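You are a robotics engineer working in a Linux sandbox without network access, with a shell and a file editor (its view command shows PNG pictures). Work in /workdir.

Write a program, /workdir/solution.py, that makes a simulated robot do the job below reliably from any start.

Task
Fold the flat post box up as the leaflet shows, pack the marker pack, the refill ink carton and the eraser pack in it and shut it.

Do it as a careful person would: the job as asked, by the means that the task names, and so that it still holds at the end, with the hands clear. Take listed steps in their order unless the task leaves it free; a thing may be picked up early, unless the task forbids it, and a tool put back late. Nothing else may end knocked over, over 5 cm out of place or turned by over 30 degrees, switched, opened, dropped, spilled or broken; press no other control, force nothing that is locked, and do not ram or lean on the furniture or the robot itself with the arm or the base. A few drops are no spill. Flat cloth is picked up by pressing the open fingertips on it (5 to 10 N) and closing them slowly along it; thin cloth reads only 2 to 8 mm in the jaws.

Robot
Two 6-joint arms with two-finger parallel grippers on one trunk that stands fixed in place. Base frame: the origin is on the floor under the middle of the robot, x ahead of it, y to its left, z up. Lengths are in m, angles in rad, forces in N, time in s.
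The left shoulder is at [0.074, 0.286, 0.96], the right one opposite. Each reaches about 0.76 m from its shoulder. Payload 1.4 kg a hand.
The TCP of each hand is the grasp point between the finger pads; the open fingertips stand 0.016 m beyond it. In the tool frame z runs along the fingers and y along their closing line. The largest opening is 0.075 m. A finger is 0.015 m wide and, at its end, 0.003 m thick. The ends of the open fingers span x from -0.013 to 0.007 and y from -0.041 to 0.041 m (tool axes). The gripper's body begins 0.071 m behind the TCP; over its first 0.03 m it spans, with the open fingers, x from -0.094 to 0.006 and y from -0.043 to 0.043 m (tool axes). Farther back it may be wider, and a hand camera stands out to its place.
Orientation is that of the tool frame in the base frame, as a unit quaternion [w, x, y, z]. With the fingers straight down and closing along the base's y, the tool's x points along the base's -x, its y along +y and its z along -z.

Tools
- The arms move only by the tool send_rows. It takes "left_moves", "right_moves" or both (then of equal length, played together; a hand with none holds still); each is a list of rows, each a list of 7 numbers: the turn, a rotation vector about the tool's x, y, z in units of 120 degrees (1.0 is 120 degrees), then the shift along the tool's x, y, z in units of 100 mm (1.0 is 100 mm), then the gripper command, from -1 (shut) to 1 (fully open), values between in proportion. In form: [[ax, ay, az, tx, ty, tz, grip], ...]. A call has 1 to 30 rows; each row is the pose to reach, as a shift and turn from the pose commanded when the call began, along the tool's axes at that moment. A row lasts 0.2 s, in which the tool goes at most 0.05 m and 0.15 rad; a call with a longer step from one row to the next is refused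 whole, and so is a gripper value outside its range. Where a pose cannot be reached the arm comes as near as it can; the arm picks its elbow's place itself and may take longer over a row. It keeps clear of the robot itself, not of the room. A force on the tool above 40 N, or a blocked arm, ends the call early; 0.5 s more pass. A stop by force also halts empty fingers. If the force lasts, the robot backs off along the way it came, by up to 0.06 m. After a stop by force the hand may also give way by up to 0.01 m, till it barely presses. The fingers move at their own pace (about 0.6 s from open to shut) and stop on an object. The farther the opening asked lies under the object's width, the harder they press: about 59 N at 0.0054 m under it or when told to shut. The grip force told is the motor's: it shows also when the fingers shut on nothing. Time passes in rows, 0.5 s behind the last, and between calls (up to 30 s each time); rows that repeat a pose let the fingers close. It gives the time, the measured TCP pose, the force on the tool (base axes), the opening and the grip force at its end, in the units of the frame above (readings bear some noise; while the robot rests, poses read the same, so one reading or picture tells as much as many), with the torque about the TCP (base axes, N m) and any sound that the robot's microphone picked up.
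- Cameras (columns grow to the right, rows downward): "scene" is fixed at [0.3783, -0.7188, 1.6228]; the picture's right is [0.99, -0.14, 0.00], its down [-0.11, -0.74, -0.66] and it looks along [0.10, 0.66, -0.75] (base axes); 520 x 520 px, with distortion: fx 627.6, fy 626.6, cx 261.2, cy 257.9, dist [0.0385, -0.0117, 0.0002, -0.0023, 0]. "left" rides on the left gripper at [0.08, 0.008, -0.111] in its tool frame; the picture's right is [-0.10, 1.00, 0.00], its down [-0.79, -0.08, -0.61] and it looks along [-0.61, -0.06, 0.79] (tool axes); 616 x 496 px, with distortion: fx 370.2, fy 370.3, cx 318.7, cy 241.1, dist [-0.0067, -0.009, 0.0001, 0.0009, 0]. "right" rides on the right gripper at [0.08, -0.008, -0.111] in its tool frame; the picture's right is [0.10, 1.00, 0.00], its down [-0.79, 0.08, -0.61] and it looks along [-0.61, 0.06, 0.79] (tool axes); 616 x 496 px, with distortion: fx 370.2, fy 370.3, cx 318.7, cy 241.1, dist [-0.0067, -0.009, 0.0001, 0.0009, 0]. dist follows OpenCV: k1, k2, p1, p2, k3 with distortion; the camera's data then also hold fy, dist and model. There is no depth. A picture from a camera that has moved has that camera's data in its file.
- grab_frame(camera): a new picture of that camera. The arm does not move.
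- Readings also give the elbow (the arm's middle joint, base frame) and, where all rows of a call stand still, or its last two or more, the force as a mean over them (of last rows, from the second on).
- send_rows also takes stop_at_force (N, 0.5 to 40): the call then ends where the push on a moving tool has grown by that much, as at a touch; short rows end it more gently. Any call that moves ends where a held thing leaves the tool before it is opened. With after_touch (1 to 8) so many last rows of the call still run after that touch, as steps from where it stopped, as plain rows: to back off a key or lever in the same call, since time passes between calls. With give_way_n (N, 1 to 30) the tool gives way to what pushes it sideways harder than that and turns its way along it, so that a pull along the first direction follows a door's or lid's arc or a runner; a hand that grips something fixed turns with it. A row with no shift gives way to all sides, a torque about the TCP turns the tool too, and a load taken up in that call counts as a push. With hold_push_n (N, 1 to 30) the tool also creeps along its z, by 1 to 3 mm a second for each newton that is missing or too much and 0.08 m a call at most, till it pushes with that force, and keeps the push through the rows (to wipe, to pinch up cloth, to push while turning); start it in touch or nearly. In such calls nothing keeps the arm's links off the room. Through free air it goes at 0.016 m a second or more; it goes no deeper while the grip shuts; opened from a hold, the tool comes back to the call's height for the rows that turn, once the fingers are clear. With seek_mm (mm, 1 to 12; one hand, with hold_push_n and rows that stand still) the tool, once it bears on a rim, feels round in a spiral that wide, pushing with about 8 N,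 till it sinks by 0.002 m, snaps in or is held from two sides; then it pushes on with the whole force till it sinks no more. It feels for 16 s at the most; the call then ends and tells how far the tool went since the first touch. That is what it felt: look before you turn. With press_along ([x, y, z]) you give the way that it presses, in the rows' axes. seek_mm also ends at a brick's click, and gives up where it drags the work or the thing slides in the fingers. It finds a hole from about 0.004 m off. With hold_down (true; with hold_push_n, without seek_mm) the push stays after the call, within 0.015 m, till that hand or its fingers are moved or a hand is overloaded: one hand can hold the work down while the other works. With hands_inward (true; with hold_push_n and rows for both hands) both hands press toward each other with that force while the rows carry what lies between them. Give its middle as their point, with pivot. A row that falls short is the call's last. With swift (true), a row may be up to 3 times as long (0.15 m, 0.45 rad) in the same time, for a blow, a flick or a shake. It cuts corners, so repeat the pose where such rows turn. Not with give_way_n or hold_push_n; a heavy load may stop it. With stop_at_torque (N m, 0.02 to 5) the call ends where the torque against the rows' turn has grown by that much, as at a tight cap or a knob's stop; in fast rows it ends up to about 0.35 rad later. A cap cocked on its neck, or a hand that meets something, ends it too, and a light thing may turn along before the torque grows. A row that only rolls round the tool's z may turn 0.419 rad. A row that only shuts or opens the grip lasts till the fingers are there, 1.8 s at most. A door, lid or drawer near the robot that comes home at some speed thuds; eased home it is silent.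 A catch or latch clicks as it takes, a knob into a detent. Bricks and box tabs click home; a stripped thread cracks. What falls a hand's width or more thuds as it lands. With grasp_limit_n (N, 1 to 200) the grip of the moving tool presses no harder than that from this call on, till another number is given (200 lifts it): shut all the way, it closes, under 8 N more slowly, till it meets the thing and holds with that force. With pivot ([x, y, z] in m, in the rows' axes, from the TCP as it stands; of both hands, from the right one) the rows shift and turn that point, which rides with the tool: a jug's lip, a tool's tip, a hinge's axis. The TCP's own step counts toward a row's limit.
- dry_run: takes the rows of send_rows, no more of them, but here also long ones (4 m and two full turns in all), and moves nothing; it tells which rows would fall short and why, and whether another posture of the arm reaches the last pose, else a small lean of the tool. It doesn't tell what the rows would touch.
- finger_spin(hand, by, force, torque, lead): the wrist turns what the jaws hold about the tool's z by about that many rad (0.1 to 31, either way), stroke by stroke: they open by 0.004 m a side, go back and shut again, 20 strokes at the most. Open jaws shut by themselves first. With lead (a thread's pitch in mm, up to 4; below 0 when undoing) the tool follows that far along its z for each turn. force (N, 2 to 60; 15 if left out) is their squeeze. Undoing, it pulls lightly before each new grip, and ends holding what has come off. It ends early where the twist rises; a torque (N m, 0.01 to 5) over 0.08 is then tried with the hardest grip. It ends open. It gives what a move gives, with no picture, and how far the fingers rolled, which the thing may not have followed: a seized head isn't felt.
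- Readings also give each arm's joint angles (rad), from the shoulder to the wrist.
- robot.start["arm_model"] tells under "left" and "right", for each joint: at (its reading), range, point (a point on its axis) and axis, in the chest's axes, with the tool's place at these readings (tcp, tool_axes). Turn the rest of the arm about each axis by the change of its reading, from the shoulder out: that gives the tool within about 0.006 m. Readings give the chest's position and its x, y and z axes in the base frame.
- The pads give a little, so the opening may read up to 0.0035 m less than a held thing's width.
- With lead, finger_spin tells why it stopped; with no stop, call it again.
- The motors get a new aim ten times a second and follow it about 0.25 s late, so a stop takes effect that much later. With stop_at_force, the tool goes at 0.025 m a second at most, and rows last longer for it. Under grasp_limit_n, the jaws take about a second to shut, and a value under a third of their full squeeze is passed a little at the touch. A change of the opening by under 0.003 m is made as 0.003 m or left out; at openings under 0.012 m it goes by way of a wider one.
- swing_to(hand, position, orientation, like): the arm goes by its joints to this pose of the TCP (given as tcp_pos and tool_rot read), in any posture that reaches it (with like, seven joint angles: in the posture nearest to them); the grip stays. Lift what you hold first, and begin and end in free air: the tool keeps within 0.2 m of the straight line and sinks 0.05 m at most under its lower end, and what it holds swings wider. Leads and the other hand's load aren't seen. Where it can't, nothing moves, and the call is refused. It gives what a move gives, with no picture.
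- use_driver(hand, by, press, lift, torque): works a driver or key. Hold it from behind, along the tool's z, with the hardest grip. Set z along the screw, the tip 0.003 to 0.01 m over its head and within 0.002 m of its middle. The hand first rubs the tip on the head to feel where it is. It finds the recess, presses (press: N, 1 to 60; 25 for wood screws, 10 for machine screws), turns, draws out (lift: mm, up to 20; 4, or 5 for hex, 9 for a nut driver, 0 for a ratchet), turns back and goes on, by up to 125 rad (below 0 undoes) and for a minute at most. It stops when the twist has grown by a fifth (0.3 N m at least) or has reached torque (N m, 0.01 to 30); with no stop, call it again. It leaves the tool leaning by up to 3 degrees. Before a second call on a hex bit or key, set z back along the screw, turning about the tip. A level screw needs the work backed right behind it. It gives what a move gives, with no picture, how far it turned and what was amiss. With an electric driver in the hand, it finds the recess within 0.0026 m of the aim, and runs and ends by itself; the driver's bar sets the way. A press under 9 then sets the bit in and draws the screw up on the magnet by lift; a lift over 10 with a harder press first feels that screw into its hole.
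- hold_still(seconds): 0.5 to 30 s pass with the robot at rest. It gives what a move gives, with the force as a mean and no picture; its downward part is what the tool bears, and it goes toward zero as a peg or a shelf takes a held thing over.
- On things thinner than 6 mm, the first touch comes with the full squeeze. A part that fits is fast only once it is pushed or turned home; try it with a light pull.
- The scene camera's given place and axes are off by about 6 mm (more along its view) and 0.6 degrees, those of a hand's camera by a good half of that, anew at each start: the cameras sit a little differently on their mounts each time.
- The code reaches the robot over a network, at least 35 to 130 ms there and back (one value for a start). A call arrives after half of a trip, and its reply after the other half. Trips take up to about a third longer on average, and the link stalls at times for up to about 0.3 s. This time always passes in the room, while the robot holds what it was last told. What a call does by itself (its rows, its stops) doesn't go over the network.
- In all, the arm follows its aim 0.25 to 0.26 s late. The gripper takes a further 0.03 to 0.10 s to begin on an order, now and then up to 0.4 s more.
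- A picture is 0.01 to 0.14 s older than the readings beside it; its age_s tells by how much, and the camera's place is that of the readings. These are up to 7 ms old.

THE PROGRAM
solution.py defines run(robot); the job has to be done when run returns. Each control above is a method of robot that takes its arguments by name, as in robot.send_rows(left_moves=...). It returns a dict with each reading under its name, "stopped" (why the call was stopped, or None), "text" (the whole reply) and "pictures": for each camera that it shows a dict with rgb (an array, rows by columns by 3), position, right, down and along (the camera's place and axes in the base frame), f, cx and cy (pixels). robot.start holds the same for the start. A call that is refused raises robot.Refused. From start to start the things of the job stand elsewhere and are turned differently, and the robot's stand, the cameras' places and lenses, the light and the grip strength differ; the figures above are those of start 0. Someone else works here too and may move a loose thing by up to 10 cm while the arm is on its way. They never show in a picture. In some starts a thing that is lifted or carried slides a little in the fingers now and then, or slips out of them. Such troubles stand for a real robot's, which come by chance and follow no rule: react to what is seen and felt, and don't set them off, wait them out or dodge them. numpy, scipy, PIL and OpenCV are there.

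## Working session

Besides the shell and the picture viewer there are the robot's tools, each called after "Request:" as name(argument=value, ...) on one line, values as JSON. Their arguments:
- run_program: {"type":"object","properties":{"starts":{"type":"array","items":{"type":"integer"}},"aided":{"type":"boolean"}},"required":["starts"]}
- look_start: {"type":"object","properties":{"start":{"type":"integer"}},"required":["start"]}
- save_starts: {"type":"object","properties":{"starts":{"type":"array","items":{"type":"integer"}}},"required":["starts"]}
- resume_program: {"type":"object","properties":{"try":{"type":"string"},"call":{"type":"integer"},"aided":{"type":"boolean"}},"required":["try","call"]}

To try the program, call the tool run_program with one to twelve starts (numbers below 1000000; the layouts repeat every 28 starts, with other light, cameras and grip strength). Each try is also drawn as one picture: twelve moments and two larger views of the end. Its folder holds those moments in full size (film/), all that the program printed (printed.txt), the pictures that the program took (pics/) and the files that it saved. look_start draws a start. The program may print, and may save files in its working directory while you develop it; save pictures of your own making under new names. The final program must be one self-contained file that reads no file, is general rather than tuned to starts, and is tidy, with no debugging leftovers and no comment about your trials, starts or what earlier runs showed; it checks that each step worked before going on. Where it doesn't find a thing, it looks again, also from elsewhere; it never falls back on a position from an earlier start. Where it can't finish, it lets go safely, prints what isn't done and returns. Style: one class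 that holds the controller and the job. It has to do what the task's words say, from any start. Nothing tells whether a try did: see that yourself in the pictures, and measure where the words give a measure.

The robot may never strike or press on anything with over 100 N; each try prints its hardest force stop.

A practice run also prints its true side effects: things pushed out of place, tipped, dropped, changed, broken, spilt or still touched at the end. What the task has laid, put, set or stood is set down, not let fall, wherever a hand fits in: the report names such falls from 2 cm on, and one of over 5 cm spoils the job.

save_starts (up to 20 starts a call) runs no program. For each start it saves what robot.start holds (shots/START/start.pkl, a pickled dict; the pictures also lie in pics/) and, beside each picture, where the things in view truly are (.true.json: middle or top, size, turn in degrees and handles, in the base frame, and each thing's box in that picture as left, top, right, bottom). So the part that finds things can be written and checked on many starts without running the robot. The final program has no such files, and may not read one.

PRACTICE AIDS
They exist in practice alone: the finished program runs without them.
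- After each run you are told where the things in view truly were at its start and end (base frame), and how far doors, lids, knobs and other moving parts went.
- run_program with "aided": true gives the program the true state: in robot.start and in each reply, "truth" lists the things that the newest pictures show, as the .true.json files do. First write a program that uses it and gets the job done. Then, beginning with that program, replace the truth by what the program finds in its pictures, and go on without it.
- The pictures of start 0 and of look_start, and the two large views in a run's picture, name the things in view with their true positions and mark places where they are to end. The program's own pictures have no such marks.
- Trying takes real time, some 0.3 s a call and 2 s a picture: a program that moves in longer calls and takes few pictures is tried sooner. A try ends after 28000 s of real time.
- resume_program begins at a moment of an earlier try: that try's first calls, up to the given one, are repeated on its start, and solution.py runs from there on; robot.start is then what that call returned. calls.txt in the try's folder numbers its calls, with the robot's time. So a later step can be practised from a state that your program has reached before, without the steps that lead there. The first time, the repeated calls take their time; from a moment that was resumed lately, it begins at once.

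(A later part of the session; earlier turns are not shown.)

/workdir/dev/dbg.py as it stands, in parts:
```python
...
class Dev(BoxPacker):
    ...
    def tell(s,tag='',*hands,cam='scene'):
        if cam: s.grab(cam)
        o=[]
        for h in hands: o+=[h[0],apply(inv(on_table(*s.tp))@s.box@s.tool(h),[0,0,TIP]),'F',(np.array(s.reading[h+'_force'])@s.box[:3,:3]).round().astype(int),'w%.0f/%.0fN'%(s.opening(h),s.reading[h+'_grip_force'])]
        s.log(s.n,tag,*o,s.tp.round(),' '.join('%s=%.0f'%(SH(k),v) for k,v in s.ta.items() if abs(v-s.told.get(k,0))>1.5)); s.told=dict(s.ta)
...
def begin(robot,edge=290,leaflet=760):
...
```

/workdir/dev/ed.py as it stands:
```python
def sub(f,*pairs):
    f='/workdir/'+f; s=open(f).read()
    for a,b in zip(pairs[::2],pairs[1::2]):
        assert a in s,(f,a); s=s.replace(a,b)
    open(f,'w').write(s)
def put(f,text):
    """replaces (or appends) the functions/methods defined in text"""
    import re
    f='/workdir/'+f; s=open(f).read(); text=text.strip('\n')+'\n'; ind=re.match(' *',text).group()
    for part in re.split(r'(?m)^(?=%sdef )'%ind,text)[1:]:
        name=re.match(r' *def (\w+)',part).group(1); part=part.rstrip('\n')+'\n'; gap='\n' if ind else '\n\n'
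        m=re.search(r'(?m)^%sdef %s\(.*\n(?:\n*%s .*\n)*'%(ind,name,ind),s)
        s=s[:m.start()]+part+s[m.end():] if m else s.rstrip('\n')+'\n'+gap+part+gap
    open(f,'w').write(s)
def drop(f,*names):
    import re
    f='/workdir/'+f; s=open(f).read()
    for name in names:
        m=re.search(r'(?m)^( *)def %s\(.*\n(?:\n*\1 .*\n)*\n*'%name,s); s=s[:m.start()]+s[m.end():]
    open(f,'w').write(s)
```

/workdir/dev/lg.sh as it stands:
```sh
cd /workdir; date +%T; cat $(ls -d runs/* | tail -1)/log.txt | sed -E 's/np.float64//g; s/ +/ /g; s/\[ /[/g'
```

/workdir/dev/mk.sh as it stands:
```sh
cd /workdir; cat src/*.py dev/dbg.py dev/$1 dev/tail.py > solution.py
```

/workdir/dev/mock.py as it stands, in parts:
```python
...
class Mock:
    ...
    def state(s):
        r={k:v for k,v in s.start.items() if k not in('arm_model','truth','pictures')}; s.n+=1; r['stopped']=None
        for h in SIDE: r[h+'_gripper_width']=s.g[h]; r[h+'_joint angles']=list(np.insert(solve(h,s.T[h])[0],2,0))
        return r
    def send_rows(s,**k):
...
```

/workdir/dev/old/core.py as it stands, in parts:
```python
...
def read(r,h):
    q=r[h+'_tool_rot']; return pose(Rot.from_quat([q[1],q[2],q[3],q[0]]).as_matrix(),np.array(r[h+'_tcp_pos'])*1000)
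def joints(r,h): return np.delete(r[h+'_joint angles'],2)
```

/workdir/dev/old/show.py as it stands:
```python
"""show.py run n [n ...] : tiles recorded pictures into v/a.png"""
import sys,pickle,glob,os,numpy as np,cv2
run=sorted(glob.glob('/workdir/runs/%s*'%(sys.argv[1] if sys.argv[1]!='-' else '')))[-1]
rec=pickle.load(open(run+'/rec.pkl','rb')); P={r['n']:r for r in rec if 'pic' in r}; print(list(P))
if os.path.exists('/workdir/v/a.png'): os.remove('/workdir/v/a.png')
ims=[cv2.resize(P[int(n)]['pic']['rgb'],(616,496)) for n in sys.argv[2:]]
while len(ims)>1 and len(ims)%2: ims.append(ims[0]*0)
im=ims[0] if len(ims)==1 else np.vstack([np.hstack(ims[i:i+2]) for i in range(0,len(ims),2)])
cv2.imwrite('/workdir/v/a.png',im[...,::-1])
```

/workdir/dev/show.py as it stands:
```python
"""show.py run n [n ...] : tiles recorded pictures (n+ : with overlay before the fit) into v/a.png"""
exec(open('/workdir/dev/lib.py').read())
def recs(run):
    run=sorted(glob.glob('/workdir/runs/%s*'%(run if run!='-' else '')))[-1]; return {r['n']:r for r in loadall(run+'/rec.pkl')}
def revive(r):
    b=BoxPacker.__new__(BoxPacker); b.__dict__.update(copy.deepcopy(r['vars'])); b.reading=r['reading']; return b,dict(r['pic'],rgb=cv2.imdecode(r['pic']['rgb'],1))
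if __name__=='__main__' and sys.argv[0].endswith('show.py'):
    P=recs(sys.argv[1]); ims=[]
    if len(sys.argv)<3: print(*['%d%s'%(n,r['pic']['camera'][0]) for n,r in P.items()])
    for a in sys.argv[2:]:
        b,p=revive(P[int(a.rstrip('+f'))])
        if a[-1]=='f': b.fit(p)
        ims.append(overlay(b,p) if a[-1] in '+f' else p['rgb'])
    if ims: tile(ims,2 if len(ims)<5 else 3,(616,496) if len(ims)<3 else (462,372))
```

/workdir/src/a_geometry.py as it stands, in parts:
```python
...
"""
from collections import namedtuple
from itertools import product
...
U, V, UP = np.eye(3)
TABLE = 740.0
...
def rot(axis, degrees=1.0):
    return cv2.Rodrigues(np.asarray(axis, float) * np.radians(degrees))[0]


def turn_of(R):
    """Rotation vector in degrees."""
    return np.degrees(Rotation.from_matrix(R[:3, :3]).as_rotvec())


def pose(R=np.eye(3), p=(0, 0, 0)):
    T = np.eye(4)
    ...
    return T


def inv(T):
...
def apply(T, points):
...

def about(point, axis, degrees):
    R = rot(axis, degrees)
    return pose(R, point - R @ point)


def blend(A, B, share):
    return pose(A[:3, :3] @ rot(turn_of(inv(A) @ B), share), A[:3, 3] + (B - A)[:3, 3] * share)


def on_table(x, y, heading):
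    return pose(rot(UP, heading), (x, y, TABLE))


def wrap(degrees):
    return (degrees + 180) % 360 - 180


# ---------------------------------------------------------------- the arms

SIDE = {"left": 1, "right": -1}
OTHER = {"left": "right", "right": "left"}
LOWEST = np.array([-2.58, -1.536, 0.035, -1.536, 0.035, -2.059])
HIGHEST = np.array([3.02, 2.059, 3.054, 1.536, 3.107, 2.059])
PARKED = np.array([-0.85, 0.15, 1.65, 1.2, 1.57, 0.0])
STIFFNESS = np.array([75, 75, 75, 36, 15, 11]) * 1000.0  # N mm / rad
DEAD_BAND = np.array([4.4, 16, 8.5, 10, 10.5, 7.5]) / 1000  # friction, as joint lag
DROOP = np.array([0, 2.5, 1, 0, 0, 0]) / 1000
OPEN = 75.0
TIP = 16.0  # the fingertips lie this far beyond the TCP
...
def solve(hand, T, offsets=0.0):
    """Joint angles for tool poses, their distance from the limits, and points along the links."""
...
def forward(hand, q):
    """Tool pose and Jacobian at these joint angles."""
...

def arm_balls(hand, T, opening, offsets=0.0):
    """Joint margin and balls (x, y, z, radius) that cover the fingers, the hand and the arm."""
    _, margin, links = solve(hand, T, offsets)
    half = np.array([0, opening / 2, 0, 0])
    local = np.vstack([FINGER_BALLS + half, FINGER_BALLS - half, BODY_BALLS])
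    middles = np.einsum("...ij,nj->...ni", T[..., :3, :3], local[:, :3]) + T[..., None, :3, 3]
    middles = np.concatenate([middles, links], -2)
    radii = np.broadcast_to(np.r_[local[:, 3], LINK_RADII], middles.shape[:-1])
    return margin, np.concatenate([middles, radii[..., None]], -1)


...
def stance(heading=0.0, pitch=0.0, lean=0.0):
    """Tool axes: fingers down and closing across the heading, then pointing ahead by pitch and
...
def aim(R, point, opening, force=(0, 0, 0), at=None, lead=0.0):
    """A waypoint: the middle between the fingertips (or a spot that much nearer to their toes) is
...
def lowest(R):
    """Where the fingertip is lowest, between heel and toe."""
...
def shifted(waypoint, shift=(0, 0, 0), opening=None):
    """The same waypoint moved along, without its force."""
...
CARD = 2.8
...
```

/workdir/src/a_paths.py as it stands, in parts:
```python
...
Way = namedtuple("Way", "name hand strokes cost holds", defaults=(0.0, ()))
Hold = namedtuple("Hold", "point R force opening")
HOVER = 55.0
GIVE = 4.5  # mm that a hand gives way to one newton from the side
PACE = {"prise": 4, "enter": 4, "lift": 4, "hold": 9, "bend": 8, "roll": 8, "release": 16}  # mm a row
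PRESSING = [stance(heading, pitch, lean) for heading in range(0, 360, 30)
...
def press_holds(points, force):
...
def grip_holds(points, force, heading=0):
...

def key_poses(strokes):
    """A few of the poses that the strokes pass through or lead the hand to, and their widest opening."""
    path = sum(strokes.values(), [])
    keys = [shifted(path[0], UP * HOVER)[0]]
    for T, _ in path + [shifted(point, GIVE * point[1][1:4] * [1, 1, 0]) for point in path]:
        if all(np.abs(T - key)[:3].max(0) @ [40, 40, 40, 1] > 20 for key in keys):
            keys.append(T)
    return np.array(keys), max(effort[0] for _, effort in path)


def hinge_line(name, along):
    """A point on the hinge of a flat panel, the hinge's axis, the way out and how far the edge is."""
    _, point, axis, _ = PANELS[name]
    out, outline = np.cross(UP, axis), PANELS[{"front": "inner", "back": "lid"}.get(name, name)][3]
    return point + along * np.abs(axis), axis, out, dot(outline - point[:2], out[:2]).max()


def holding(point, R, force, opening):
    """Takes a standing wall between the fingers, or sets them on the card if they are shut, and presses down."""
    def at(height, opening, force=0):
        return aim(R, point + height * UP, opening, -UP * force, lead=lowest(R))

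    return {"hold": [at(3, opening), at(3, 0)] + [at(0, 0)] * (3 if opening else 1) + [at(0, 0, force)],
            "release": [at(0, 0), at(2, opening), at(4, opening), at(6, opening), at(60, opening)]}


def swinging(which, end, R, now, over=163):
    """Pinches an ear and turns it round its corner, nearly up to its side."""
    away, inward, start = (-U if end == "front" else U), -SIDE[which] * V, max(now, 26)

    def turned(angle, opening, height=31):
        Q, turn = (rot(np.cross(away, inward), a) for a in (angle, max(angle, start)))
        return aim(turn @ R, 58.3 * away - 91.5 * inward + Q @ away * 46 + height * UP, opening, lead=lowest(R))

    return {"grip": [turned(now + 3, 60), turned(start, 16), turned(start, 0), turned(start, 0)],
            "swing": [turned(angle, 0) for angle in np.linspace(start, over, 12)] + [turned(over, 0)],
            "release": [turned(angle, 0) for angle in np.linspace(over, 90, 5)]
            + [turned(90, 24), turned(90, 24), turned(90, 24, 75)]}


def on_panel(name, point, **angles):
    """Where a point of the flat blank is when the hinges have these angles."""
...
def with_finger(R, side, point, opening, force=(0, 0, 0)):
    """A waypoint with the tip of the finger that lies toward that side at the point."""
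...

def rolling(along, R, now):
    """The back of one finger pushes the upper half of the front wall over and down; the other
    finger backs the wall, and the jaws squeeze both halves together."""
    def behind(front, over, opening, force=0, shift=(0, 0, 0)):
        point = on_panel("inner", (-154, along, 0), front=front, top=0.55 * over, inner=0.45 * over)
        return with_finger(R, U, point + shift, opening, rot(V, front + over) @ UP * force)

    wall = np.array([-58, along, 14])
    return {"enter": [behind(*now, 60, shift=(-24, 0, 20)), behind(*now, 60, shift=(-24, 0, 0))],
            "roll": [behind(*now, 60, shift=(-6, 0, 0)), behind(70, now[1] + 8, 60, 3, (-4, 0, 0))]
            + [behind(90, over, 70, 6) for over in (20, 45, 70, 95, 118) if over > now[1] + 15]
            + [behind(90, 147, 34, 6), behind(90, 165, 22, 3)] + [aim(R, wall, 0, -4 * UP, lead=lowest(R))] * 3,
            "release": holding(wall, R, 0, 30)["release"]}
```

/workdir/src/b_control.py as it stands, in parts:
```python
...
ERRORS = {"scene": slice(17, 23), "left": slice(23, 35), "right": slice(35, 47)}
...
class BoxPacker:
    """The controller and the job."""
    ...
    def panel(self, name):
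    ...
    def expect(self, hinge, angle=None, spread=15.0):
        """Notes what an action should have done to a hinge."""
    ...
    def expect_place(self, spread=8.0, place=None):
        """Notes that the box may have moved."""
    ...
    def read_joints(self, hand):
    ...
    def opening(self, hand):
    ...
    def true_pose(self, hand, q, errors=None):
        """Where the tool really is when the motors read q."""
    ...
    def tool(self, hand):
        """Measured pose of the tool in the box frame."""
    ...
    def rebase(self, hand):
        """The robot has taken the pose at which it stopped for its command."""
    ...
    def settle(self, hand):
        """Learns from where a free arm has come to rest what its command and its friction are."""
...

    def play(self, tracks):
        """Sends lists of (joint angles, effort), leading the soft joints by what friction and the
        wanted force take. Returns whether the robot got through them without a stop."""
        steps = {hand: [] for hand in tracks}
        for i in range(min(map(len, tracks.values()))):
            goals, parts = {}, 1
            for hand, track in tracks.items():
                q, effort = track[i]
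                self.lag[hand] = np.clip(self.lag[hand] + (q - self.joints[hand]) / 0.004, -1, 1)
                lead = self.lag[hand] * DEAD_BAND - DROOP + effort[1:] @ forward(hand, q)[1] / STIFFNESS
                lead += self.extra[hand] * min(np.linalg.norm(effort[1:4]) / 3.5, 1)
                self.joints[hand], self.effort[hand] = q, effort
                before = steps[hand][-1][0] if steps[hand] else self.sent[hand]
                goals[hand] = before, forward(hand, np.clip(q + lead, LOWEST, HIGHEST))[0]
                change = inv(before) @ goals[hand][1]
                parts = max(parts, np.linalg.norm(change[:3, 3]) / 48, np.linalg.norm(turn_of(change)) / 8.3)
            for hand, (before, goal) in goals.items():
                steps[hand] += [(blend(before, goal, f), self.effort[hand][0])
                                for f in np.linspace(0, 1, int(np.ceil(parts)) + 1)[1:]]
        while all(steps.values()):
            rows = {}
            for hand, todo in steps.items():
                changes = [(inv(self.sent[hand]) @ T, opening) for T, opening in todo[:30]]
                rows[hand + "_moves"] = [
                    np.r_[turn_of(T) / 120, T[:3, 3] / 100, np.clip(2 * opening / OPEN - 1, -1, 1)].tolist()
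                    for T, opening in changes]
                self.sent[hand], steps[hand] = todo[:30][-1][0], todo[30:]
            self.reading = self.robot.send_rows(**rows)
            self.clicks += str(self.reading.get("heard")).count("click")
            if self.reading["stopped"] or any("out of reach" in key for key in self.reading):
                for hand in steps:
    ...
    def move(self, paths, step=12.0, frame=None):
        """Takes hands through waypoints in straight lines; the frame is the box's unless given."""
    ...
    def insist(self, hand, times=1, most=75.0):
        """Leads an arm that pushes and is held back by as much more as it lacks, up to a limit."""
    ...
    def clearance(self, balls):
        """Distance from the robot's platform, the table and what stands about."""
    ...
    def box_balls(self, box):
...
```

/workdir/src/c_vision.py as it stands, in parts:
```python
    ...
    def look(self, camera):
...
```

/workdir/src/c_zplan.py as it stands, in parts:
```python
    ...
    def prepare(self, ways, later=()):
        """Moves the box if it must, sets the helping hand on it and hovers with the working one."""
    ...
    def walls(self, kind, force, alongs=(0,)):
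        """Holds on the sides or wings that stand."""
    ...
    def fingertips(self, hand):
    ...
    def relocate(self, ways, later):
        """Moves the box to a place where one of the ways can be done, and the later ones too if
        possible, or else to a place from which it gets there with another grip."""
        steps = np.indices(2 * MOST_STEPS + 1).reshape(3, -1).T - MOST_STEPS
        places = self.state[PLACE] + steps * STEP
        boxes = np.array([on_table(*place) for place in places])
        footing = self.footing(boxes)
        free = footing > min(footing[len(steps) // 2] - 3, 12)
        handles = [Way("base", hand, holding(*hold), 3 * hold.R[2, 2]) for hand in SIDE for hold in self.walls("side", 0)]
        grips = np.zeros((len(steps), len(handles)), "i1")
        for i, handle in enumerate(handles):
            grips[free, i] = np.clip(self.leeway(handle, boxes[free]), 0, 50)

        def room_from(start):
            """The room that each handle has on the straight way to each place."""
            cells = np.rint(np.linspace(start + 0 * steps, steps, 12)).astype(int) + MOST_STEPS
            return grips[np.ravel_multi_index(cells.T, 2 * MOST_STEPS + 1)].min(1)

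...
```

```bash
sh /workdir/dev/lg.sh
```

```text
14:45:44
resumed 047_start0 302
carry to [535.4 262. 211.6] left 20 
312 look l 0.70 [0.3 3.4 -0.6] 
way left wing right [-0.5 -0.1 -0.9] [203. -58.2 2.8] [-0.2 0.4 -0.9]
318 look r 0.72 [-4.4 -1.2 -0.2] 
322 pushed r [180.9 86.1 7.2] F [2 17 1] w61/8N l [208.6 -63. -0.6] F [8 -14 28] w0/45N [541. 262. -149.] 
 ## 323 ['right hand out of reach, approached as far as the arm can: row 3 (row 3: the arm would meet the other arm; sho']
324 20 r [180.1 86.3 12.6] F [-2 15 -5] w61/8N [541. 262. -149.] lw=7
 ## 325 ['right hand out of reach, approached as far as the arm can: row 1 (row 1: the arm would meet the other arm; sho']
326 look r 0.64 [-13.9 6.5 0.9] lw=6(7)
way left wing right [-0.5 -0.2 -0.9] [203. -58.2 2.8] [-0.2 0.4 -0.9]
 ## 327 ['right hand out of reach, approached as far as the arm can: row 1 (row 1: the arm would meet the other arm; sho']
328 look r 0.21 FAILED [0. 0. 0.] 
 ## 329 ['right hand out of reach, approached as far as the arm can: row 1 (row 1: the arm would meet the other arm; sho']
 ## 330 ['right hand out of reach, approached as far as the arm can: row 1 (row 1: the arm would meet the other arm; sho']
331 enter r [180.3 86.6 14.2] F [-3 13 -4] w61/7N [541. 262. -149.] lw=10
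332 [0. 0. 0.] r [180.3 86.6 14.2] F [-3 13 -4] w61/7N [541. 262. -149.] 
333 [0. 0. 0.] r [180.3 86.6 14.2] F [-3 13 -4] w61/7N [541. 262. -149.] 
334 [0. 0. 0.] r [180.3 86.6 14.2] F [-3 13 -4] w61/7N [541. 262. -149.] 
335 [0. 0. 0.] r [180.3 86.6 14.2] F [-3 13 -4] w61/7N [541. 262. -149.] 
336 [0. 0. 0.] r [180.3 86.6 14.2] F [-3 13 -4] w61/7N [541. 262. -149.] 
337 [0. 0. 0.] r [180.3 86.6 14.2] F [-3 13 -4] w61/7N [541. 262. -149.] 
338 [0. 0. 0.] r [180.3 86.6 14.2] F [-3 13 -4] w61/7N [541. 262. -149.] 
339 [0. 0. 0.] r [180.3 86.6 14.2] F [-3 13 -4] w61/7N [541. 262. -149.] 
340 release r [180.3 86.6 14.2] F [-3 13 -4] w61/7N [541. 262. -149.] 
 ## 341 ['right hand out of reach, approached as far as the arm can: row 1 (row 1: the arm would meet the other arm; sho']
342 look r 0.53 [-9.4 9.1 1.4] lw=80?(12)
way left wing right [-0.5 -0.2 -0.9] [203. -58.2 2.8] [-0.2 0.4 -0.9]
 ## 343 ['right hand out of reach, approached as far as the arm can: row 1 (row 1: the arm would meet the other arm; sho']
344 look r 0.23 FAILED [0. 0. 0.] 
 ## 345 ['right hand out of reach, approached as far as the arm can: row 1 (row 1: the arm would meet the other arm; sho']
 ## 346 ['right hand out of reach, approached as far as the arm can: row 1 (row 1: the arm would meet the other arm; sho']
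347 enter r [181. 86.8 15.1] F [-5 13 -3] w61/7N [541. 262. -149.] lw=13
348 [0. 0. 0.] r [181. 86.8 15.1] F [-5 13 -3] w61/7N [541. 262. -149.] 
349 [0. 0. 0.] r [181. 86.8 15.1] F [-5 13 -3] w61/7N [541. 262. -149.] 
350 [0. 0. 0.] r [181. 86.8 15.1] F [-5 13 -3] w61/7N [541. 262. -149.] 
351 [0. 0. 0.] r [181. 86.8 15.1] F [-5 13 -3] w61/7N [541. 262. -149.] 
352 [0. 0. 0.] r [181. 86.8 15.1] F [-5 13 -3] w61/7N [541. 262. -149.] 
353 [0. 0. 0.] r [181. 86.8 15.1] F [-5 13 -3] w61/7N [541. 262. -149.] 
354 [0. 0. 0.] r [181. 86.8 15.1] F [-5 13 -3] w61/7N [541. 262. -149.] 
355 [0. 0. 0.] r [181. 86.8 15.1] F [-5 13 -3] w61/7N [541. 262. -149.] 
356 release r [181. 86.8 15.1] F [-5 13 -3] w61/7N [541. 262. -149.] 
 ## 357 ['right hand out of reach, approached as far as the arm can: row 1 (row 1: the arm would meet the other arm; sho']
358 look r 0.63 [-11.6 6.8 1. ] lw=70(15)
carry to [541.1 136.8 -173.2] left 4 
362 look l 0.27 FAILED [-2.7 -39.6 8.6] rbe=85(142)
366 look l 0.10 FAILED [-22.9 -165.7 -5.6] lbe=87(73) lw=15(0) rbe=142(85)
carry to [563.9 127.5 -167.6] left 3 
373 look l 0.73 [0.3 -3.3 0.2] 
way flap right [-0.2 -0.5 -0.9] [175. -86.8 21.4] [-0. 0. -1.]
384 enter r [232.2 49.6 13.8] F [9 1 -1] w61/4N [567. 140. -163.] rs=91 lbe=73 tilt=3 lw=0 rw=92
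386 down r [231.7 49. 14.3] F [10 0 -1] w61/4N l [186.2 -91.6 17.9] F [-5 -3 25] w2/59N [567. 140. -162.] flap=2
390 [11. -29. -9.] r [233.7 31.6 28.2] F [3 3 2] w60/3N [565. 136. -165.] tilt=11 rw=100 flap=5
394 [-6. -21. 14.] r [234.4 28.5 21.2] F [6 0 -5] w52/3N [565. 135. -165.] tilt=8 rw=98 flap=7
398 [-39. -10. 15.] r [236.3 29.4 25.5] F [15 2 -1] w44/5N [567. 139. -164.] flap=16
402 [-11. -14. 7.] r [192.9 29.6 37.4] F [4 3 0] w34/1N [572. 141. -162.] tilt=0 rw=89 flap=119
406 [17. -12. -2.] r [209.3 28.2 31.4] F [0 1 2] w34/0N [572. 140. -163.] flap=93
410 [-1. -14. 15.] r [210. 30.9 18.9] F [8 3 -1] w34/1N [571. 139. -163.] flap=91
414 [-20. -17. 22.] r [205. 31. 18.5] F [5 0 2] w34/2N [571. 139. -163.] flap=99
420 [-66. -11. 34.] r [204.2 29.1 6.5] F [13 3 5] w34/4N [571. 139. -163.] 
422 release r [224.9 28.7 81.9] F [-1 0 -3] w34/0N [571. 136. -164.] flap=63
423 look r 0.80 [-2.2 -1.3 0. ] flap=64(63)
way flap right [-0.1 -0.5 -0.9] [175. -86.8 21.4] [-0. 0. -1.]
429 enter r [218.8 48.6 24.7] F [8 2 2] w46/1N [567. 128. -168.] tilt=3 rw=86 flap=66
431 down r [220.1 49.4 24.7] F [5 2 2] w46/0N l [177.8 -87.1 21.6] F [-1 0 17] w2/58N [569. 129. -168.] tilt=0 rw=90
435 [18. -6. -11.] r [204.4 48.4 30.3] F [2 1 2] w43/1N [569. 129. -168.] flap=94
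439 [10. -10. -5.] r [205.8 48.3 26.8] F [4 1 1] w34/2N [569. 129. -168.] 
443 [-10. -13. 6.] r [200.5 48.5 24.2] F [13 4 1] w34/2N [569. 129. -168.] flap=108
447 [-27. -18. 19.] r [178.7 41.5 25. ] F [-1 -1 0] w34/2N [569. 129. -168.] flap=147
451 [1. -10. 17.] r [179.3 46.7 16.9] F [-6 -1 -1] w34/0N [569. 129. -168.] flap=76
457 [-12. -7. 35.] r [173.8 44.4 6. ] F [-1 0 -3] w34/0N [569. 129. -168.] 
459 release r [207.8 46.6 82.6] F [0 0 -2] w34/0N [569. 129. -168.] 
460 look r 0.81 [-2.1 -0.8 0.2] flap=76(76)
462 end [569. 129. -168.] 
```

```bash
cd /workdir && cat > /tmp/a.py <<'EOF'
exec(open('/workdir/dev/show.py').read())
P=recs('048')
for n in (322,324,331):
    b,p=revive(P[n]); r=b.reading
    print(n,[l for l in r['text'].split('\n') if 'reach' in l])
    B={};Bm={}
    for h in SIDE:
        q=b.read_joints(h); T,J=forward(h,q); w=-np.r_[r[h+'_force'],np.array(r[h+'_ft_torque'])*1000]
        A=forward(h,q+w@J/STIFFNESS)[0]; print(h,T[:3,3],'aim est',A[:3,3],'sent',b.sent[h][:3,3],turn_of(inv(A)@b.sent[h]))
        B[h]=arm_balls(h,b.sent[h] if n==322 else A,b.opening(h))[1]; Bm[h]=arm_balls(h,T,b.opening(h))[1]
    for X,Y in ((B,B),(Bm,B),(Bm,Bm)):
        a,c=X['left'][:,None],Y['right'][None]; d=np.linalg.norm(a[...,:3]-c[...,:3],axis=-1)-a[...,3]-c[...,3]; print('  gap',d.min().round(),np.unravel_index(d.argmin(),d.shape))
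E=[]
for run in ('047','046','036'):
  for n,x in recs(run).items():
    b,p=revive(x); r=b.reading
    for h in SIDE:
        q=b.read_joints(h); T,J=forward(h,q); w=-np.r_[r[h+'_force'],np.array(r[h+'_ft_torque'])*1000]
        E.append(q+w@J/STIFFNESS-solve(h,b.sent[h])[0])
print(np.mean(E,0)*1000,np.std(E,0)*1000)
EOF
python3 /tmp/a.py
```

```text
322 []
left [328.3 215.8 746.7] aim est [323.5 199.8 734.2] sent [292.1 204.4 721.9] [ 6.1 -3.3 -1.5]
right [431.2  92.5 761.1] aim est [368.1 166.  779.2] sent [359.8 166.2 772.4] [-3.2  1.8  0.4]
  gap 19.0 (np.int64(10), np.int64(1))
  gap -3.0 (np.int64(1), np.int64(0))
  gap 82.0 (np.int64(16), np.int64(13))
324 ['right hand out of reach, approached as far as the arm can: row 3 (row 3: the arm would meet the other arm; short by 0.005 m and 0.0 rad)']
left [328.3 215.8 746.7] aim est [320.  201.  732.7] sent [328.3 215.8 746.7] [-1.9  5.  -0.8]
right [431.9  92.7 766.5] aim est [373.5 163.2 797. ] sent [431.9  92.7 766.5] [13.7  0.7  1.3]
  gap 12.0 (np.int64(16), np.int64(10))
  gap 13.0 (np.int64(10), np.int64(1))
  gap 82.0 (np.int64(16), np.int64(13))
331 ['right hand out of reach, approached as far as the arm can: row 1 (row 1: the arm would meet the other arm; short by 0.012 m and 0.07 rad)']
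left [329.5 215.2 748. ] aim est [318.7 201.2 732.7] sent [329.5 215.2 748. ] [-2.3  5.1 -0.7]
right [431.8  92.5 768.3] aim est [374.5 153.5 789.3] sent [431.8  92.5 768.3] [12.5 -0.7  1. ]
  gap 18.0 (np.int64(10), np.int64(1))
  gap 16.0 (np.int64(10), np.int64(1))
  gap 81.0 (np.int64(16), np.int64(13))
[ -0.    8.    6.6 -33.   -4.5   2.7] [ 5.1 12.3 13.5 49.8 12.  13.7]
```

```bash
cd /workdir && cat > /tmp/a.py <<'EOF'
exec(open('/workdir/dev/show.py').read())
X=[];Y=[]
for run in ('047','046','036','045','043'):
  for n,x in recs(run).items():
    b=BoxPacker.__new__(BoxPacker); b.__dict__.update(x['vars']); r=b.reading=x['reading']
    for h in SIDE:
        q=b.read_joints(h); T,J=forward(h,q); w=-np.r_[r[h+'_force'],np.array(r[h+'_ft_torque'])*1000]
        X.append(w@J/1000); Y.append(solve(h,b.sent[h])[0]-q)
X=np.array(X);Y=np.array(Y)
im=np.full((600,900,3),255,'u1')
for j in range(6):
    c=np.polyfit(X[:,j],Y[:,j],1); print(j,'K',1/c[0],'off',c[1]*1000,'res',np.std(Y[:,j]-np.polyval(c,X[:,j]))*1000,'range',X[:,j].min(),X[:,j].max(),Y[:,j].min(),Y[:,j].max())
    for x,y in zip(X[:,j]/np.abs(X[:,j]).max(),Y[:,j]/np.abs(Y[:,j]).max()): cv2.circle(im,(int(j%3*300+150+140*x),int(j//3*300+150-140*y)),1,(0,0,0),-1)
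cv2.imwrite('v/a.png',im)
EOF
python3 /tmp/a.py
```

```text
0 K 92.70473703089232 off -0.17633451392956578 res 4.552407058326026 range -4.247909561755797 2.4707381370076313 -0.04583075271677606 0.031174335392583054
1 K 76.34847163794313 off -6.134062583160453 res 12.577394658720381 range -2.406130540926597 17.679997831925952 -0.031125582237653715 0.21227324096212685
2 K 88.80375923151293 off -0.36313560211232937 res 11.607650862788027 range -2.4316148895388943 8.96926261123597 -0.019580561039759248 0.09324611819083128
3 K 29.355775104717598 off 31.436027424859624 res 53.64953219334258 range -1.9642561194980768 3.2749855880166114 -0.019047675602986702 0.22698262397791258
4 K 13.098599578603567 off 1.490746283280978 res 13.508408575537617 range -1.0774076959544228 1.67932971499238 -0.09170298392433862 0.14478173018517682
5 K 18.2017993151156 off -1.4804555230339072 res 9.552812770946337 range -0.44005423985902137 0.6898774556193693 -0.03652920496879142 0.04046623051297238
```

```bash
cd /workdir && cat > /tmp/e.py <<'EOF'
exec(open('/workdir/dev/ed.py').read())
sub('src/a_geometry.py','from collections import namedtuple','import re\nfrom collections import namedtuple')
put('src/a_geometry.py','''
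def about(point, axis, degrees):
    """Turns round a line; degrees may be an array."""
    angle, X = np.radians(degrees)[..., None, None], np.zeros((4, 4))
    X[:3, :3] = [[0, -axis[2], axis[1]], [axis[2], 0, -axis[0]], [-axis[1], axis[0], 0]]
    X[:3, 3] = -X[:3, :3] @ point
    return np.eye(4) + np.sin(angle) * X + (1 - np.cos(angle)) * (X @ X)

def on_table(x, y, heading):
    T = about(UP, UP, heading)
    T[..., 0, 3], T[..., 1, 3], T[..., 2, 3] = x, y, TABLE
    return T

def forward(hand, q):
    """Tool poses and Jacobians at these joint angles."""
    s, T, lines = SIDE[hand], np.eye(4), []
    places = [(60, 960), (80, 960), (80, 1224), (325, 1284), (399, 1284), (434.3, 1284)]
    angles = np.moveaxis(np.degrees(q) - [0, 0, 90, 0, 90, 0], -1, 0)
    for (x, z), axis, angle in zip(places, (-s * UP, V, V, V, s * UP, -s * U), angles):
        T = T @ about((x, 300 * s, z), axis, angle)
        lines.append([T @ (x, 300 * s, z, 1), T @ (*axis, 0)])
    points, axes = np.moveaxis(lines, 0, -2)[..., :3]
    T = T @ pose(rot(V, 90), (565.3, 300 * s, 1240))
    return T, np.swapaxes(np.concatenate([np.cross(axes, T[..., None, :3, 3] - points), axes], -1), -1, -2)
''')
sub('src/a_geometry.py','def arm_balls','''def led(hand, T, force):
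    """The poses that have to be commanded for the fingertips to exert these forces."""
    q = solve(hand, T)[0]
    return forward(hand, q + (force[..., None] * forward(hand, q)[1][..., :3, :]).sum(-2) / STIFFNESS)[0]


def arm_balls''')
sub('src/a_paths.py','GIVE = 4.5  # mm that a hand gives way to one newton from the side\n','COUNTER = 0.3  # share of a push that the holding hand leans against\n','"enter": 4, "lift": 4,','"enter": 4,')
put('src/a_paths.py','''
def key_poses(strokes):
    """A few of the poses that the strokes pass through, the forces there, and the widest opening."""
    path = sum(strokes.values(), [])
    keys = [(shifted(path[0], UP * HOVER)[0], np.zeros(3))]
    for T, effort in path:
        if all(np.abs(T - key)[:3].max(0) @ [40, 40, 40, 1] + 3 * np.abs(effort[1:4] - force).max() > 22 for key, force in keys):
            keys.append((T, effort[1:4]))
    return *map(np.array, zip(*keys)), max(effort[0] for _, effort in path)

def bending(name, along, R, now):
    """A finger's pad pushes against the edge of a panel, lifts it, gets behind it and bends it so
    far over that it springs back to upright. The edge has to be off the table for that: a panel
    that lies flat is first prised up by friction, till its crease gives."""
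    hinge, axis, out, length = hinge_line(name, along)
    over, force, push = CREASES[name.split()[-1]]
    gap = length * np.sin(np.radians(np.clip(now, 0, 90)))

    def at(angle, force=(0, 0, 0), drop=0.0, outside=0.0):
        point = hinge + rot(axis, angle) @ (out * length - UP * CARD / 2) - drop * rot(axis, max(angle, 80)) @ out
        lean = np.interp(angle, (30, 90), (11 if gap < 4 else 16, 0))
        return with_finger(rot(axis, -lean) @ R, out, point + out * outside, np.interp(angle, (30, 90), (44, 34)), force)

    def behind(angle, share=1.0):
        way = rot(axis, angle) @ (UP - out * np.interp(angle, (10, 30, 90), (2, 1, 0.15)))
        return at(angle, way * force * share, np.interp(angle, (35, 65, 95, 130), (min(gap, 15), 15, 15, 12)))

    def land(push):
        return [at(0, drop=-5, outside=7), at(0, -4 * UP, outside=7), at(0, -5 * UP - push * out), at(0, -UP - push * out)]

    strokes = {"prise": land(push)} if gap < 4 else {}
    strokes["enter"] = land(2.5 * force) if gap < 16 else [
        at(now, drop=-5, outside=14), at(now, drop=15, outside=14), at(now, drop=15)]
    strokes["bend"] = [behind(angle) for angle in (30, 50, 70, 90, 110, 128, 145, 162) if now + 4 < angle < over - 8] + [behind(over)]
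    rest = max(over - 80, 35)
    strokes["release"] = [behind(over - 25, 0.5), behind(over - 50, 0.2), at(rest, drop=10, outside=4),
                          shifted(at(rest, outside=4), 40 * UP)]
    return strokes
''')
sub('src/a_paths.py','HOVER = 55.0','''HOVER = 55.0
# How far a panel is bent, the force that this takes at its edge, and the push that prises it up.
CREASES = {"side": (158, 5, 18), "wing": (163, 5, 18), "front": (98, 3, 13), "back": (98, 1.6, 9), "flap": (182, 8, 0)}''',
'def rolling','''def pulling(along, R, back, lid, flap):
    """Pinches the flap of the raised lid, keeps it upright while it lays the lid down, and presses it flat."""
    def held(share, slope, opening=0, reach=26):
        hinge = on_panel("lid", (222.8, along, CARD / 2), back=back * share, lid=lid * share)
        return aim(rot(-V, np.clip(slope - 90, -35, 25)) @ R, hinge + rot(-V, slope) @ U * reach, opening,
                   -4 * UP * (share < 1), lead=lowest(R))

    start, rest = back + lid + flap, bending("flap", along, R, 120)
    return {"grip": [held(1, start, 50, 55), held(1, start, 50), held(1, start, 16), held(1, start), held(1, start)],
            "pull": [held(share, 112 + (start - 112) * share) for share in np.linspace(1, 0, 7)],
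            "bend": rest["bend"], "release": rest["release"]}


def rolling''')
put('src/b_control.py','''
    def play(self, tracks):
        """Sends lists of (joint angles, effort), leading the soft joints by what friction and the
        wanted force take. Returns whether the robot got through them without a stop."""
        steps = {hand: [] for hand in tracks}
        for i in range(min(map(len, tracks.values()))):
            goals, parts = {}, 1
            for hand, track in tracks.items():
                q, effort = track[i]
                self.lag[hand] = np.clip(self.lag[hand] + (q - self.joints[hand]) / 0.004, -1, 1)
                lead = self.lag[hand] * DEAD_BAND - DROOP + effort[1:] @ forward(hand, q)[1] / STIFFNESS
                lead += self.extra[hand] * min(np.linalg.norm(effort[1:4]) / 3.5, 1)
                self.joints[hand], self.effort[hand] = q, effort
                before = steps[hand][-1][0] if steps[hand] else self.sent[hand]
                goals[hand] = before, forward(hand, np.clip(q + lead, LOWEST, HIGHEST))[0]
                change = inv(before) @ goals[hand][1]
                parts = max(parts, np.linalg.norm(change[:3, 3]) / 48, np.linalg.norm(turn_of(change)) / 8.3)
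            for hand, (before, goal) in goals.items():
                steps[hand] += [(blend(before, goal, f), self.joints[hand], self.effort[hand])
                                for f in np.linspace(0, 1, int(np.ceil(parts)) + 1)[1:]]
        return all(self.send({hand: todo[i:i + 30] for hand, todo in steps.items()})
                   for i in range(0, max(map(len, steps.values())), 30))
''')
sub('src/b_control.py','    def play(','''    def send(self, steps):
        """One call of rows, from lists of (commanded pose, joint angles, effort)."""
        rows = {}
        for hand, todo in steps.items():
            changes = [(inv(self.sent[hand]) @ T, effort[0]) for T, _, effort in todo]
            rows[hand + "_moves"] = [np.r_[turn_of(T) / 120, T[:3, 3] / 100, np.clip(2 * opening / OPEN - 1, -1, 1)].tolist()
                                     for T, opening in changes]
        self.reading = self.robot.send_rows(**rows)
        self.clicks += str(self.reading.get("heard")).count("click")
        short = re.search(r"out of reach\\D*(\\d+)", self.reading["text"])
        for hand, todo in steps.items():
            if self.reading["stopped"] and not short:
                self.rebase(hand)
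            elif not short or int(short[1]) > 1:
                self.sent[hand], self.joints[hand], self.effort[hand] = todo[int(short[1]) - 2 if short else -1]
        return not (short or self.reading["stopped"])

    def play(''')
drop('src/c_zplan.py','walls')
put('src/c_zplan.py','''
    def ease(self, hand, poses, forces, opening):
        """Room to the joints' limits and to things for tool poses, and the balls of the arm as it
        is and as it is commanded."""
        errors = self.state[ERRORS[hand]]
        poses = pose(p=(*-errors[6:8], 0)) @ poses
        poses = np.array([poses, led(hand, poses, forces)] if np.any(forces) else [poses])
        margin, balls = arm_balls(hand, poses, opening, np.radians(errors[:6]))
        balls[..., :2] += errors[6:8]
        return np.minimum(300 * margin.min(0) - 10, self.clearance(balls[0])), balls

    def leeway(self, way, boxes):
        """How much room an arm has for its strokes, for each pose of the box."""
        keys, forces, opening = key_poses(way.strokes)
        room = 720 - np.linalg.norm((boxes @ keys[0][:, 3])[:, :2] - (60, 300 * SIDE[way.hand]), axis=1)
        if way.holds:
            points = np.einsum("nij,kj->nki", boxes, [(*point, 1) for point in {hold.point for hold in way.holds}])
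            reach = 640 - np.linalg.norm(points[..., :2] - (60, -300 * SIDE[way.hand]), axis=-1)
            room = np.minimum(room, np.minimum(reach, self.room(points)[0] - 10).max(1))
        for T, force in zip(keys, forces):
            open_ = room > 0
            room[open_] = np.minimum(room[open_], self.ease(way.hand, boxes[open_] @ T, boxes[open_, :3, :3] @ force, opening)[0])
        return room

    def best_way(self, ways, place, spare=8):
        """The cheapest of the ways that can be done at that place, and a hold for the other hand.
        A hand that holds the blank already keeps its hold."""
        box, rated = on_table(*place), []
        for way in ways:
            if not self.hold or (way.hand != self.helper and self.hold.point in [hold.point for hold in way.holds]):
                keys, forces, opening = key_poses(way.strokes)
                forces = forces @ box[:3, :3].T
                ease, balls = self.ease(way.hand, box @ keys, forces, opening)
                if ease.min() > spare:
                    push = forces[np.hypot(*forces.T[:2]).argmax()] * [COUNTER, COUNTER, 0]
                    rated.append((way.cost - min(ease.min(), 50) / 50, len(rated), way, balls.reshape(-1, 4), push))
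        standing = self.box_balls(box)
        standing = standing[standing[:, 2] > TABLE + 10]
        for _, _, way, balls, push in sorted(rated):
            if not way.holds:
                return way, None
            holds = [self.hold] if self.hold else way.holds
            poses = box @ np.array([[pose(hold.R, hold.point + z * UP - TIP * hold.R[:, 2]) for z in (0, 70)] for hold in holds])
            ease, helper = self.ease(OTHER[way.hand], poses, np.array([-UP * holds[0].force - push, 0 * UP]), 0)
            leeway = np.min([ease.min(1), self.room(poses[:, 0, :3, 3])[0] - 10,
                             gap(helper[0, :, 0], standing) + 17 + 2 * holds[0].opening], 0)
            for i in np.flatnonzero(leeway > spare):
                leeway[i] = min(leeway[i], *gap(helper[:, i, 0], balls) + (10, -10))
            i = np.argmax(np.minimum(leeway, 45) - 40 * poses[:, 0, 2, 2] * (leeway > spare))
            if leeway[i] > spare:
                return way, holds[i]
        return None, None

    def work(self, hand, path, step=12.0):
        """Moves one hand while the other, if it holds the blank, leans against its push."""
        paths = {hand: path}
        if self.hold:
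            T = inv(self.box) @ self.true_pose(self.helper, self.joints[self.helper])
            paths[self.helper] = [(T, aim(T[:3, :3], UP, 0, -UP * self.hold.force - push[1:4] * [COUNTER, COUNTER, 0])[1])
                                  for _, push in path]
        return self.move(paths, step)

    def retreat(self, hand):
        """Stops pushing, lets go and rises from wherever the hand is."""
        here = self.tool(hand), self.effort[hand]
        self.work(hand, [shifted(here, UP * height, max(self.opening(hand), 30)) for height in (2, 4, 60)])

    def perform(self, hand, strokes):
        """Runs the strokes from the hover and leaves the hand in free air. Returns whether there was no stop."""
        through = self.move({hand: [shifted(next(iter(strokes.values()))[0], 6 * UP)]})
        for key, path in strokes.items():
            if key == "bend":
                for point in path:
                    through = through and self.work(hand, [point], PACE[key]) and self.insist(hand, 4 if point is path[-1] else 2)
                    self.tell((forward(hand, self.joints[hand])[1][:3] @ self.extra[hand] @ self.box[:3, :3]).round(), hand, cam=hand)
            else:
                through = through and self.work(hand, path, PACE.get(key, 12))
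                self.tell(key, hand, cam=hand)
        if not through:
            self.retreat(hand)
        self.settle(hand)
        return through
''')
sub('src/c_zplan.py','''        handles = [Way("base", hand, holding(*hold), 3 * hold.R[2, 2]) for hand in SIDE for hold in self.walls("side", 0)]
''','''        holds = grip_holds([(0, 91.5 * s, 25) for which, s in SIDE.items() if self.angle(which + " side") > 70], 0)
        handles = [Way("base", hand, holding(*hold), 3 * hold.R[2, 2]) for hand in SIDE for hold in holds]
''','boxes = np.array([on_table(*place) for place in places])','boxes = on_table(*places.T)')
put('src/d_fold.py','''
    def slope(self, name):
        """The angle at which a panel's free edge stands as seen from its hinge."""
        hinge, _, out, length = hinge_line(name, 0)
        edge = apply(self.panel(LAST.get(name, name)), hinge + out * length) - hinge
        return np.degrees(np.arctan2(edge[2], edge @ out))

    def flat_ways(self, name):
        kind, ways = name.split()[-1], []
        for along in {"side": (-30, 0, 30), "wing": (8,), "front": (-20, 20), "back": (-40, 0, 40)}[kind]:
            hinge, axis, out, _ = hinge_line(name, along)
            holds = FRONT_GRIPS if name == "back" else press_holds(
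                [hinge + axis * a - out * i for a in (-20, 0, 20) for i in ((70, 90) if name == "front" else (125, 150))], 25)
            for flip, pitch in product((0, 180), (12, 28)):
                strokes = bending(name, along, stance(np.degrees(np.arctan2(axis[1], axis[0])) + flip, pitch), self.slope(name))
                ways += [Way(name, hand, strokes, pitch / 100 + abs(along) / 200, holds) for hand in SIDE]
        return ways

    def flap_ways(self, name):
        now = [self.angle(hinge) for hinge in ("back", "lid", "flap")]
        return [Way(name, hand, pulling(along, stance(heading, pitch), *now), pitch / 100 + abs(along) / 200, FRONT_GRIPS)
                for hand, along, heading, pitch in product(SIDE, (-40, 0, 40), (90, -90), (8, 25))]

    def prise(self, name, hand, path):
        """Pushes against the edge of a flat panel and rises till the crease gives or the finger slips."""
        (_, _, out, length), (T, effort) = hinge_line(name, 0), path[-1]
        through = self.work(hand, path[:1]) and self.work(hand, path, PACE["prise"])
        start = self.fingertips(hand)
        self.tell("pushed", hand, self.helper, cam=hand)
        for rise in np.arange(0.35 * length, 0.55 * length + 60, 3 + length / 20):
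            moved = self.fingertips(hand) - start
            if not through or moved[2] > 0.5 * length or -moved @ out > 0.45 * length:
                break
            through = self.work(hand, [(pose(p=rise * UP - out * min(rise, length / 2) ** 2 / length / 2) @ T, effort)], 6)
        self.tell(round(rise), hand, cam=hand)
        self.retreat(hand)
        self.settle(hand)

    def fold_flat(self, name, hand, strokes):
        if "prise" in strokes:
            self.prise(name, hand, strokes["prise"])
            self.expect(name, 12, 12)
        else:
            self.perform(hand, strokes)
            self.expect(name, CREASES[name.split()[-1]][0] * 0.55, 20)
        for hinge in {"front": ("inner",), "back": ("lid",), "flap": ("back", "lid")}.get(name, ()):
            self.expect(hinge)
        self.expect_place(8)
        self.look(hand)
''')
sub('src/a_paths.py','PANELS[{"front": "inner", "back": "lid"}.get(name, name)]','PANELS[LAST.get(name, name)]','HOVER = 55.0','HOVER = 55.0\nLAST = {"front": "inner", "back": "flap"}  # the panels that end these two chains',
'def key_poses','''FRONT_GRIPS = grip_holds([(-58, v, 28) for v in (-55, 0, 55)], 8, 90)


def key_poses''')
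sub('dev/mock.py',"r['stopped']=None","r['stopped']=None; r['text']=''")
EOF
python3 /tmp/e.py; cat > dev/y.py <<'EOF'
def run(robot):
    b=begin(robot)
    for name,n,least in (('left wing',3,80),('back',3,30),('flap',1,100)):
        for i in range(n):
            if b.angle(name)<least: b.fold_flat(*b.prepare((b.flap_ways if name=='flap' else b.flat_ways)(name)))
    b.tell('end')
EOF
sh dev/mk.sh y.py; time python3 dev/mock.py 047 302 | tail -12
```

```text
resumed 047_start0 302
carry to [535.4 112.  163.6] left 1 
way left wing right [-0.5 -0.2 -0.9] [163.  -38.2   2.8] [-0.   0.4 -0.9]
way left wing right [-0.5 -0.2 -0.8] [163.  -38.2   2.8] [-0.   0.4 -0.9]
carry to [460.4 137.  127.6] left 0 
way back left [-0.2 -0.2 -1. ] [-58  55  28] [-0.  -0.6 -0.8]
way back left [-0.3 -0.2 -0.9] [-58  55  28] [-0.  -0.6 -0.8]
way flap left [-0.6 -0.1 -0.8] [-58  55  28] [-0.  -0.6 -0.8]
 mock ok 386 calls 122.6 s
real	0m8.977s
user	0m8.111s
sys	0m0.898s
```

Request:
resume_program(try="047_start0", call=302, aided=true)

```text
start 0: the program ran to its end; ended at 793 s after 129 calls; force stops 0; side effects: post box front is still touched; post box inner is still touched; picture: runs/049_start0/film.png
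truly, at the start (base frame, m): flat post box middle [0.441, 0.028, 0.741], turned -80.0 degrees; marker pack middle [0.481, -0.239, 0.758], turned 106.0 degrees; flat post box inside top [0.442, 0.029, 0.743], turned -80.0 degrees; refill ink carton middle [0.568, -0.238, 0.76], turned 99.0 degrees; eraser pack middle [0.639, -0.19, 0.757], turned 111.0 degrees; flat post box inner wall middle [0.303, 0.005, 0.741], turned to -0.0 degrees (shut 90.0, open 0.0); flat post box wall top middle [0.329, 0.009, 0.741], turned to -0.0 degrees (shut 90.0, open 0.0); flat post box front wall middle [0.356, 0.014, 0.741], turned to -0.0 degrees (shut 90.0, open 0.0); flat post box left front ear middle [0.335, 0.128, 0.741], turned to -0.0 degrees (shut 90.0, open 0.0); flat post box right front ear middle [0.374, -0.1, 0.741], turned to -0.0 degrees (shut 90.0, open 0.0); flat post box left side middle [0.421, 0.142, 0.741], turned to 0.0 degrees (shut 90.0, open 0.0); flat post box right side middle [0.46, -0.086, 0.741], turned to 0.0 degrees (shut 90.0, open 0.0); flat post box back wall middle [0.525, 0.043, 0.741], turned to -0.0 degrees (shut 90.0, open 0.0); flat post box left back ear middle [0.505, 0.156, 0.741], turned to 0.0 degrees (shut 90.0, open 0.0); flat post box right back ear middle [0.544, -0.071, 0.741], turned to 0.0 degrees (shut 90.0, open 0.0); flat post box lid middle [0.605, 0.056, 0.741], turned to -0.0 degrees (shut 90.0, open 0.0)
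truly, at the end (base frame, m): flat post box middle [0.474, 0.14, 0.741], turned 36.0 degrees; marker pack middle [0.481, -0.239, 0.758], turned 106.0 degrees; refill ink carton middle [0.568, -0.238, 0.76], turned 99.0 degrees; eraser pack middle [0.639, -0.19, 0.757], turned 111.0 degrees; flat post box left front ear middle [0.458, 0.056, 0.766], turned to 89.7 degrees (shut 90.0, open 0.0); flat post box lid flap middle [0.349, 0.311, 0.789], turned to 100.2 degrees (shut 90.0, open 0.0); flat post box wall top middle [0.508, 0.093, 0.79], turned to 84.8 degrees (shut 90.0, open 0.0); flat post box inner wall middle [0.506, 0.095, 0.766], turned to 95.7 degrees (shut 90.0, open 0.0); flat post box front wall middle [0.51, 0.09, 0.766], turned to 90.1 degrees (shut 90.0, open 0.0); flat post box left side middle [0.4, 0.086, 0.766], turned to 90.0 degrees (shut 90.0, open 0.0); flat post box lid middle [0.377, 0.273, 0.758], turned to 7.1 degrees (shut 90.0, open 0.0); flat post box right lid wing middle [0.448, 0.324, 0.776], turned to 89.0 degrees (shut 90.0, open 0.0); flat post box left back ear middle [0.386, 0.151, 0.765], turned to 85.5 degrees (shut 90.0, open 0.0); flat post box left lid wing middle [0.291, 0.214, 0.759], turned to 0.2 degrees (shut 90.0, open 0.0); flat post box back wall middle [0.423, 0.209, 0.744], turned to 5.4 degrees (shut 90.0, open 0.0); flat post box right side middle [0.548, 0.194, 0.766], turned to 89.0 degrees (shut 90.0, open 0.0)
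truly, parts that move: flat post box inner wall turns from 90 (shut) to 0 (open) degrees: -0 at the start, -0 to 95.7 on the way, 95.7 at the end; flat post box wall top turns from 90 (shut) to 0 (open) degrees: -0 at the start, -0 to 85.2 on the way, 84.8 at the end; flat post box front wall turns from 90 (shut) to 0 (open) degrees: -0 at the start, -0 to 90.5 on the way, 90.1 at the end; flat post box left front ear turns from 90 (shut) to 0 (open) degrees: -0 at the start, -0 to 90 on the way, 89.7 at the end; flat post box right front ear turns from 90 (shut) to 0 (open) degrees: -0 at the start, -0 to 90 on the way, 89.6 at the end; flat post box left side turns from 90 (shut) to 0 (open) degrees: 0 at the start, 0 to 90.1 on the way, 90 at the end; flat post box right side turns from 90 (shut) to 0 (open) degrees: 0 at the start, 0 to 89.1 on the way, 89 at the end; flat post box back wall turns from 90 (shut) to 0 (open) degrees: -0 at the start, -0.3 to 53.3 on the way, 5.4 at the end
```

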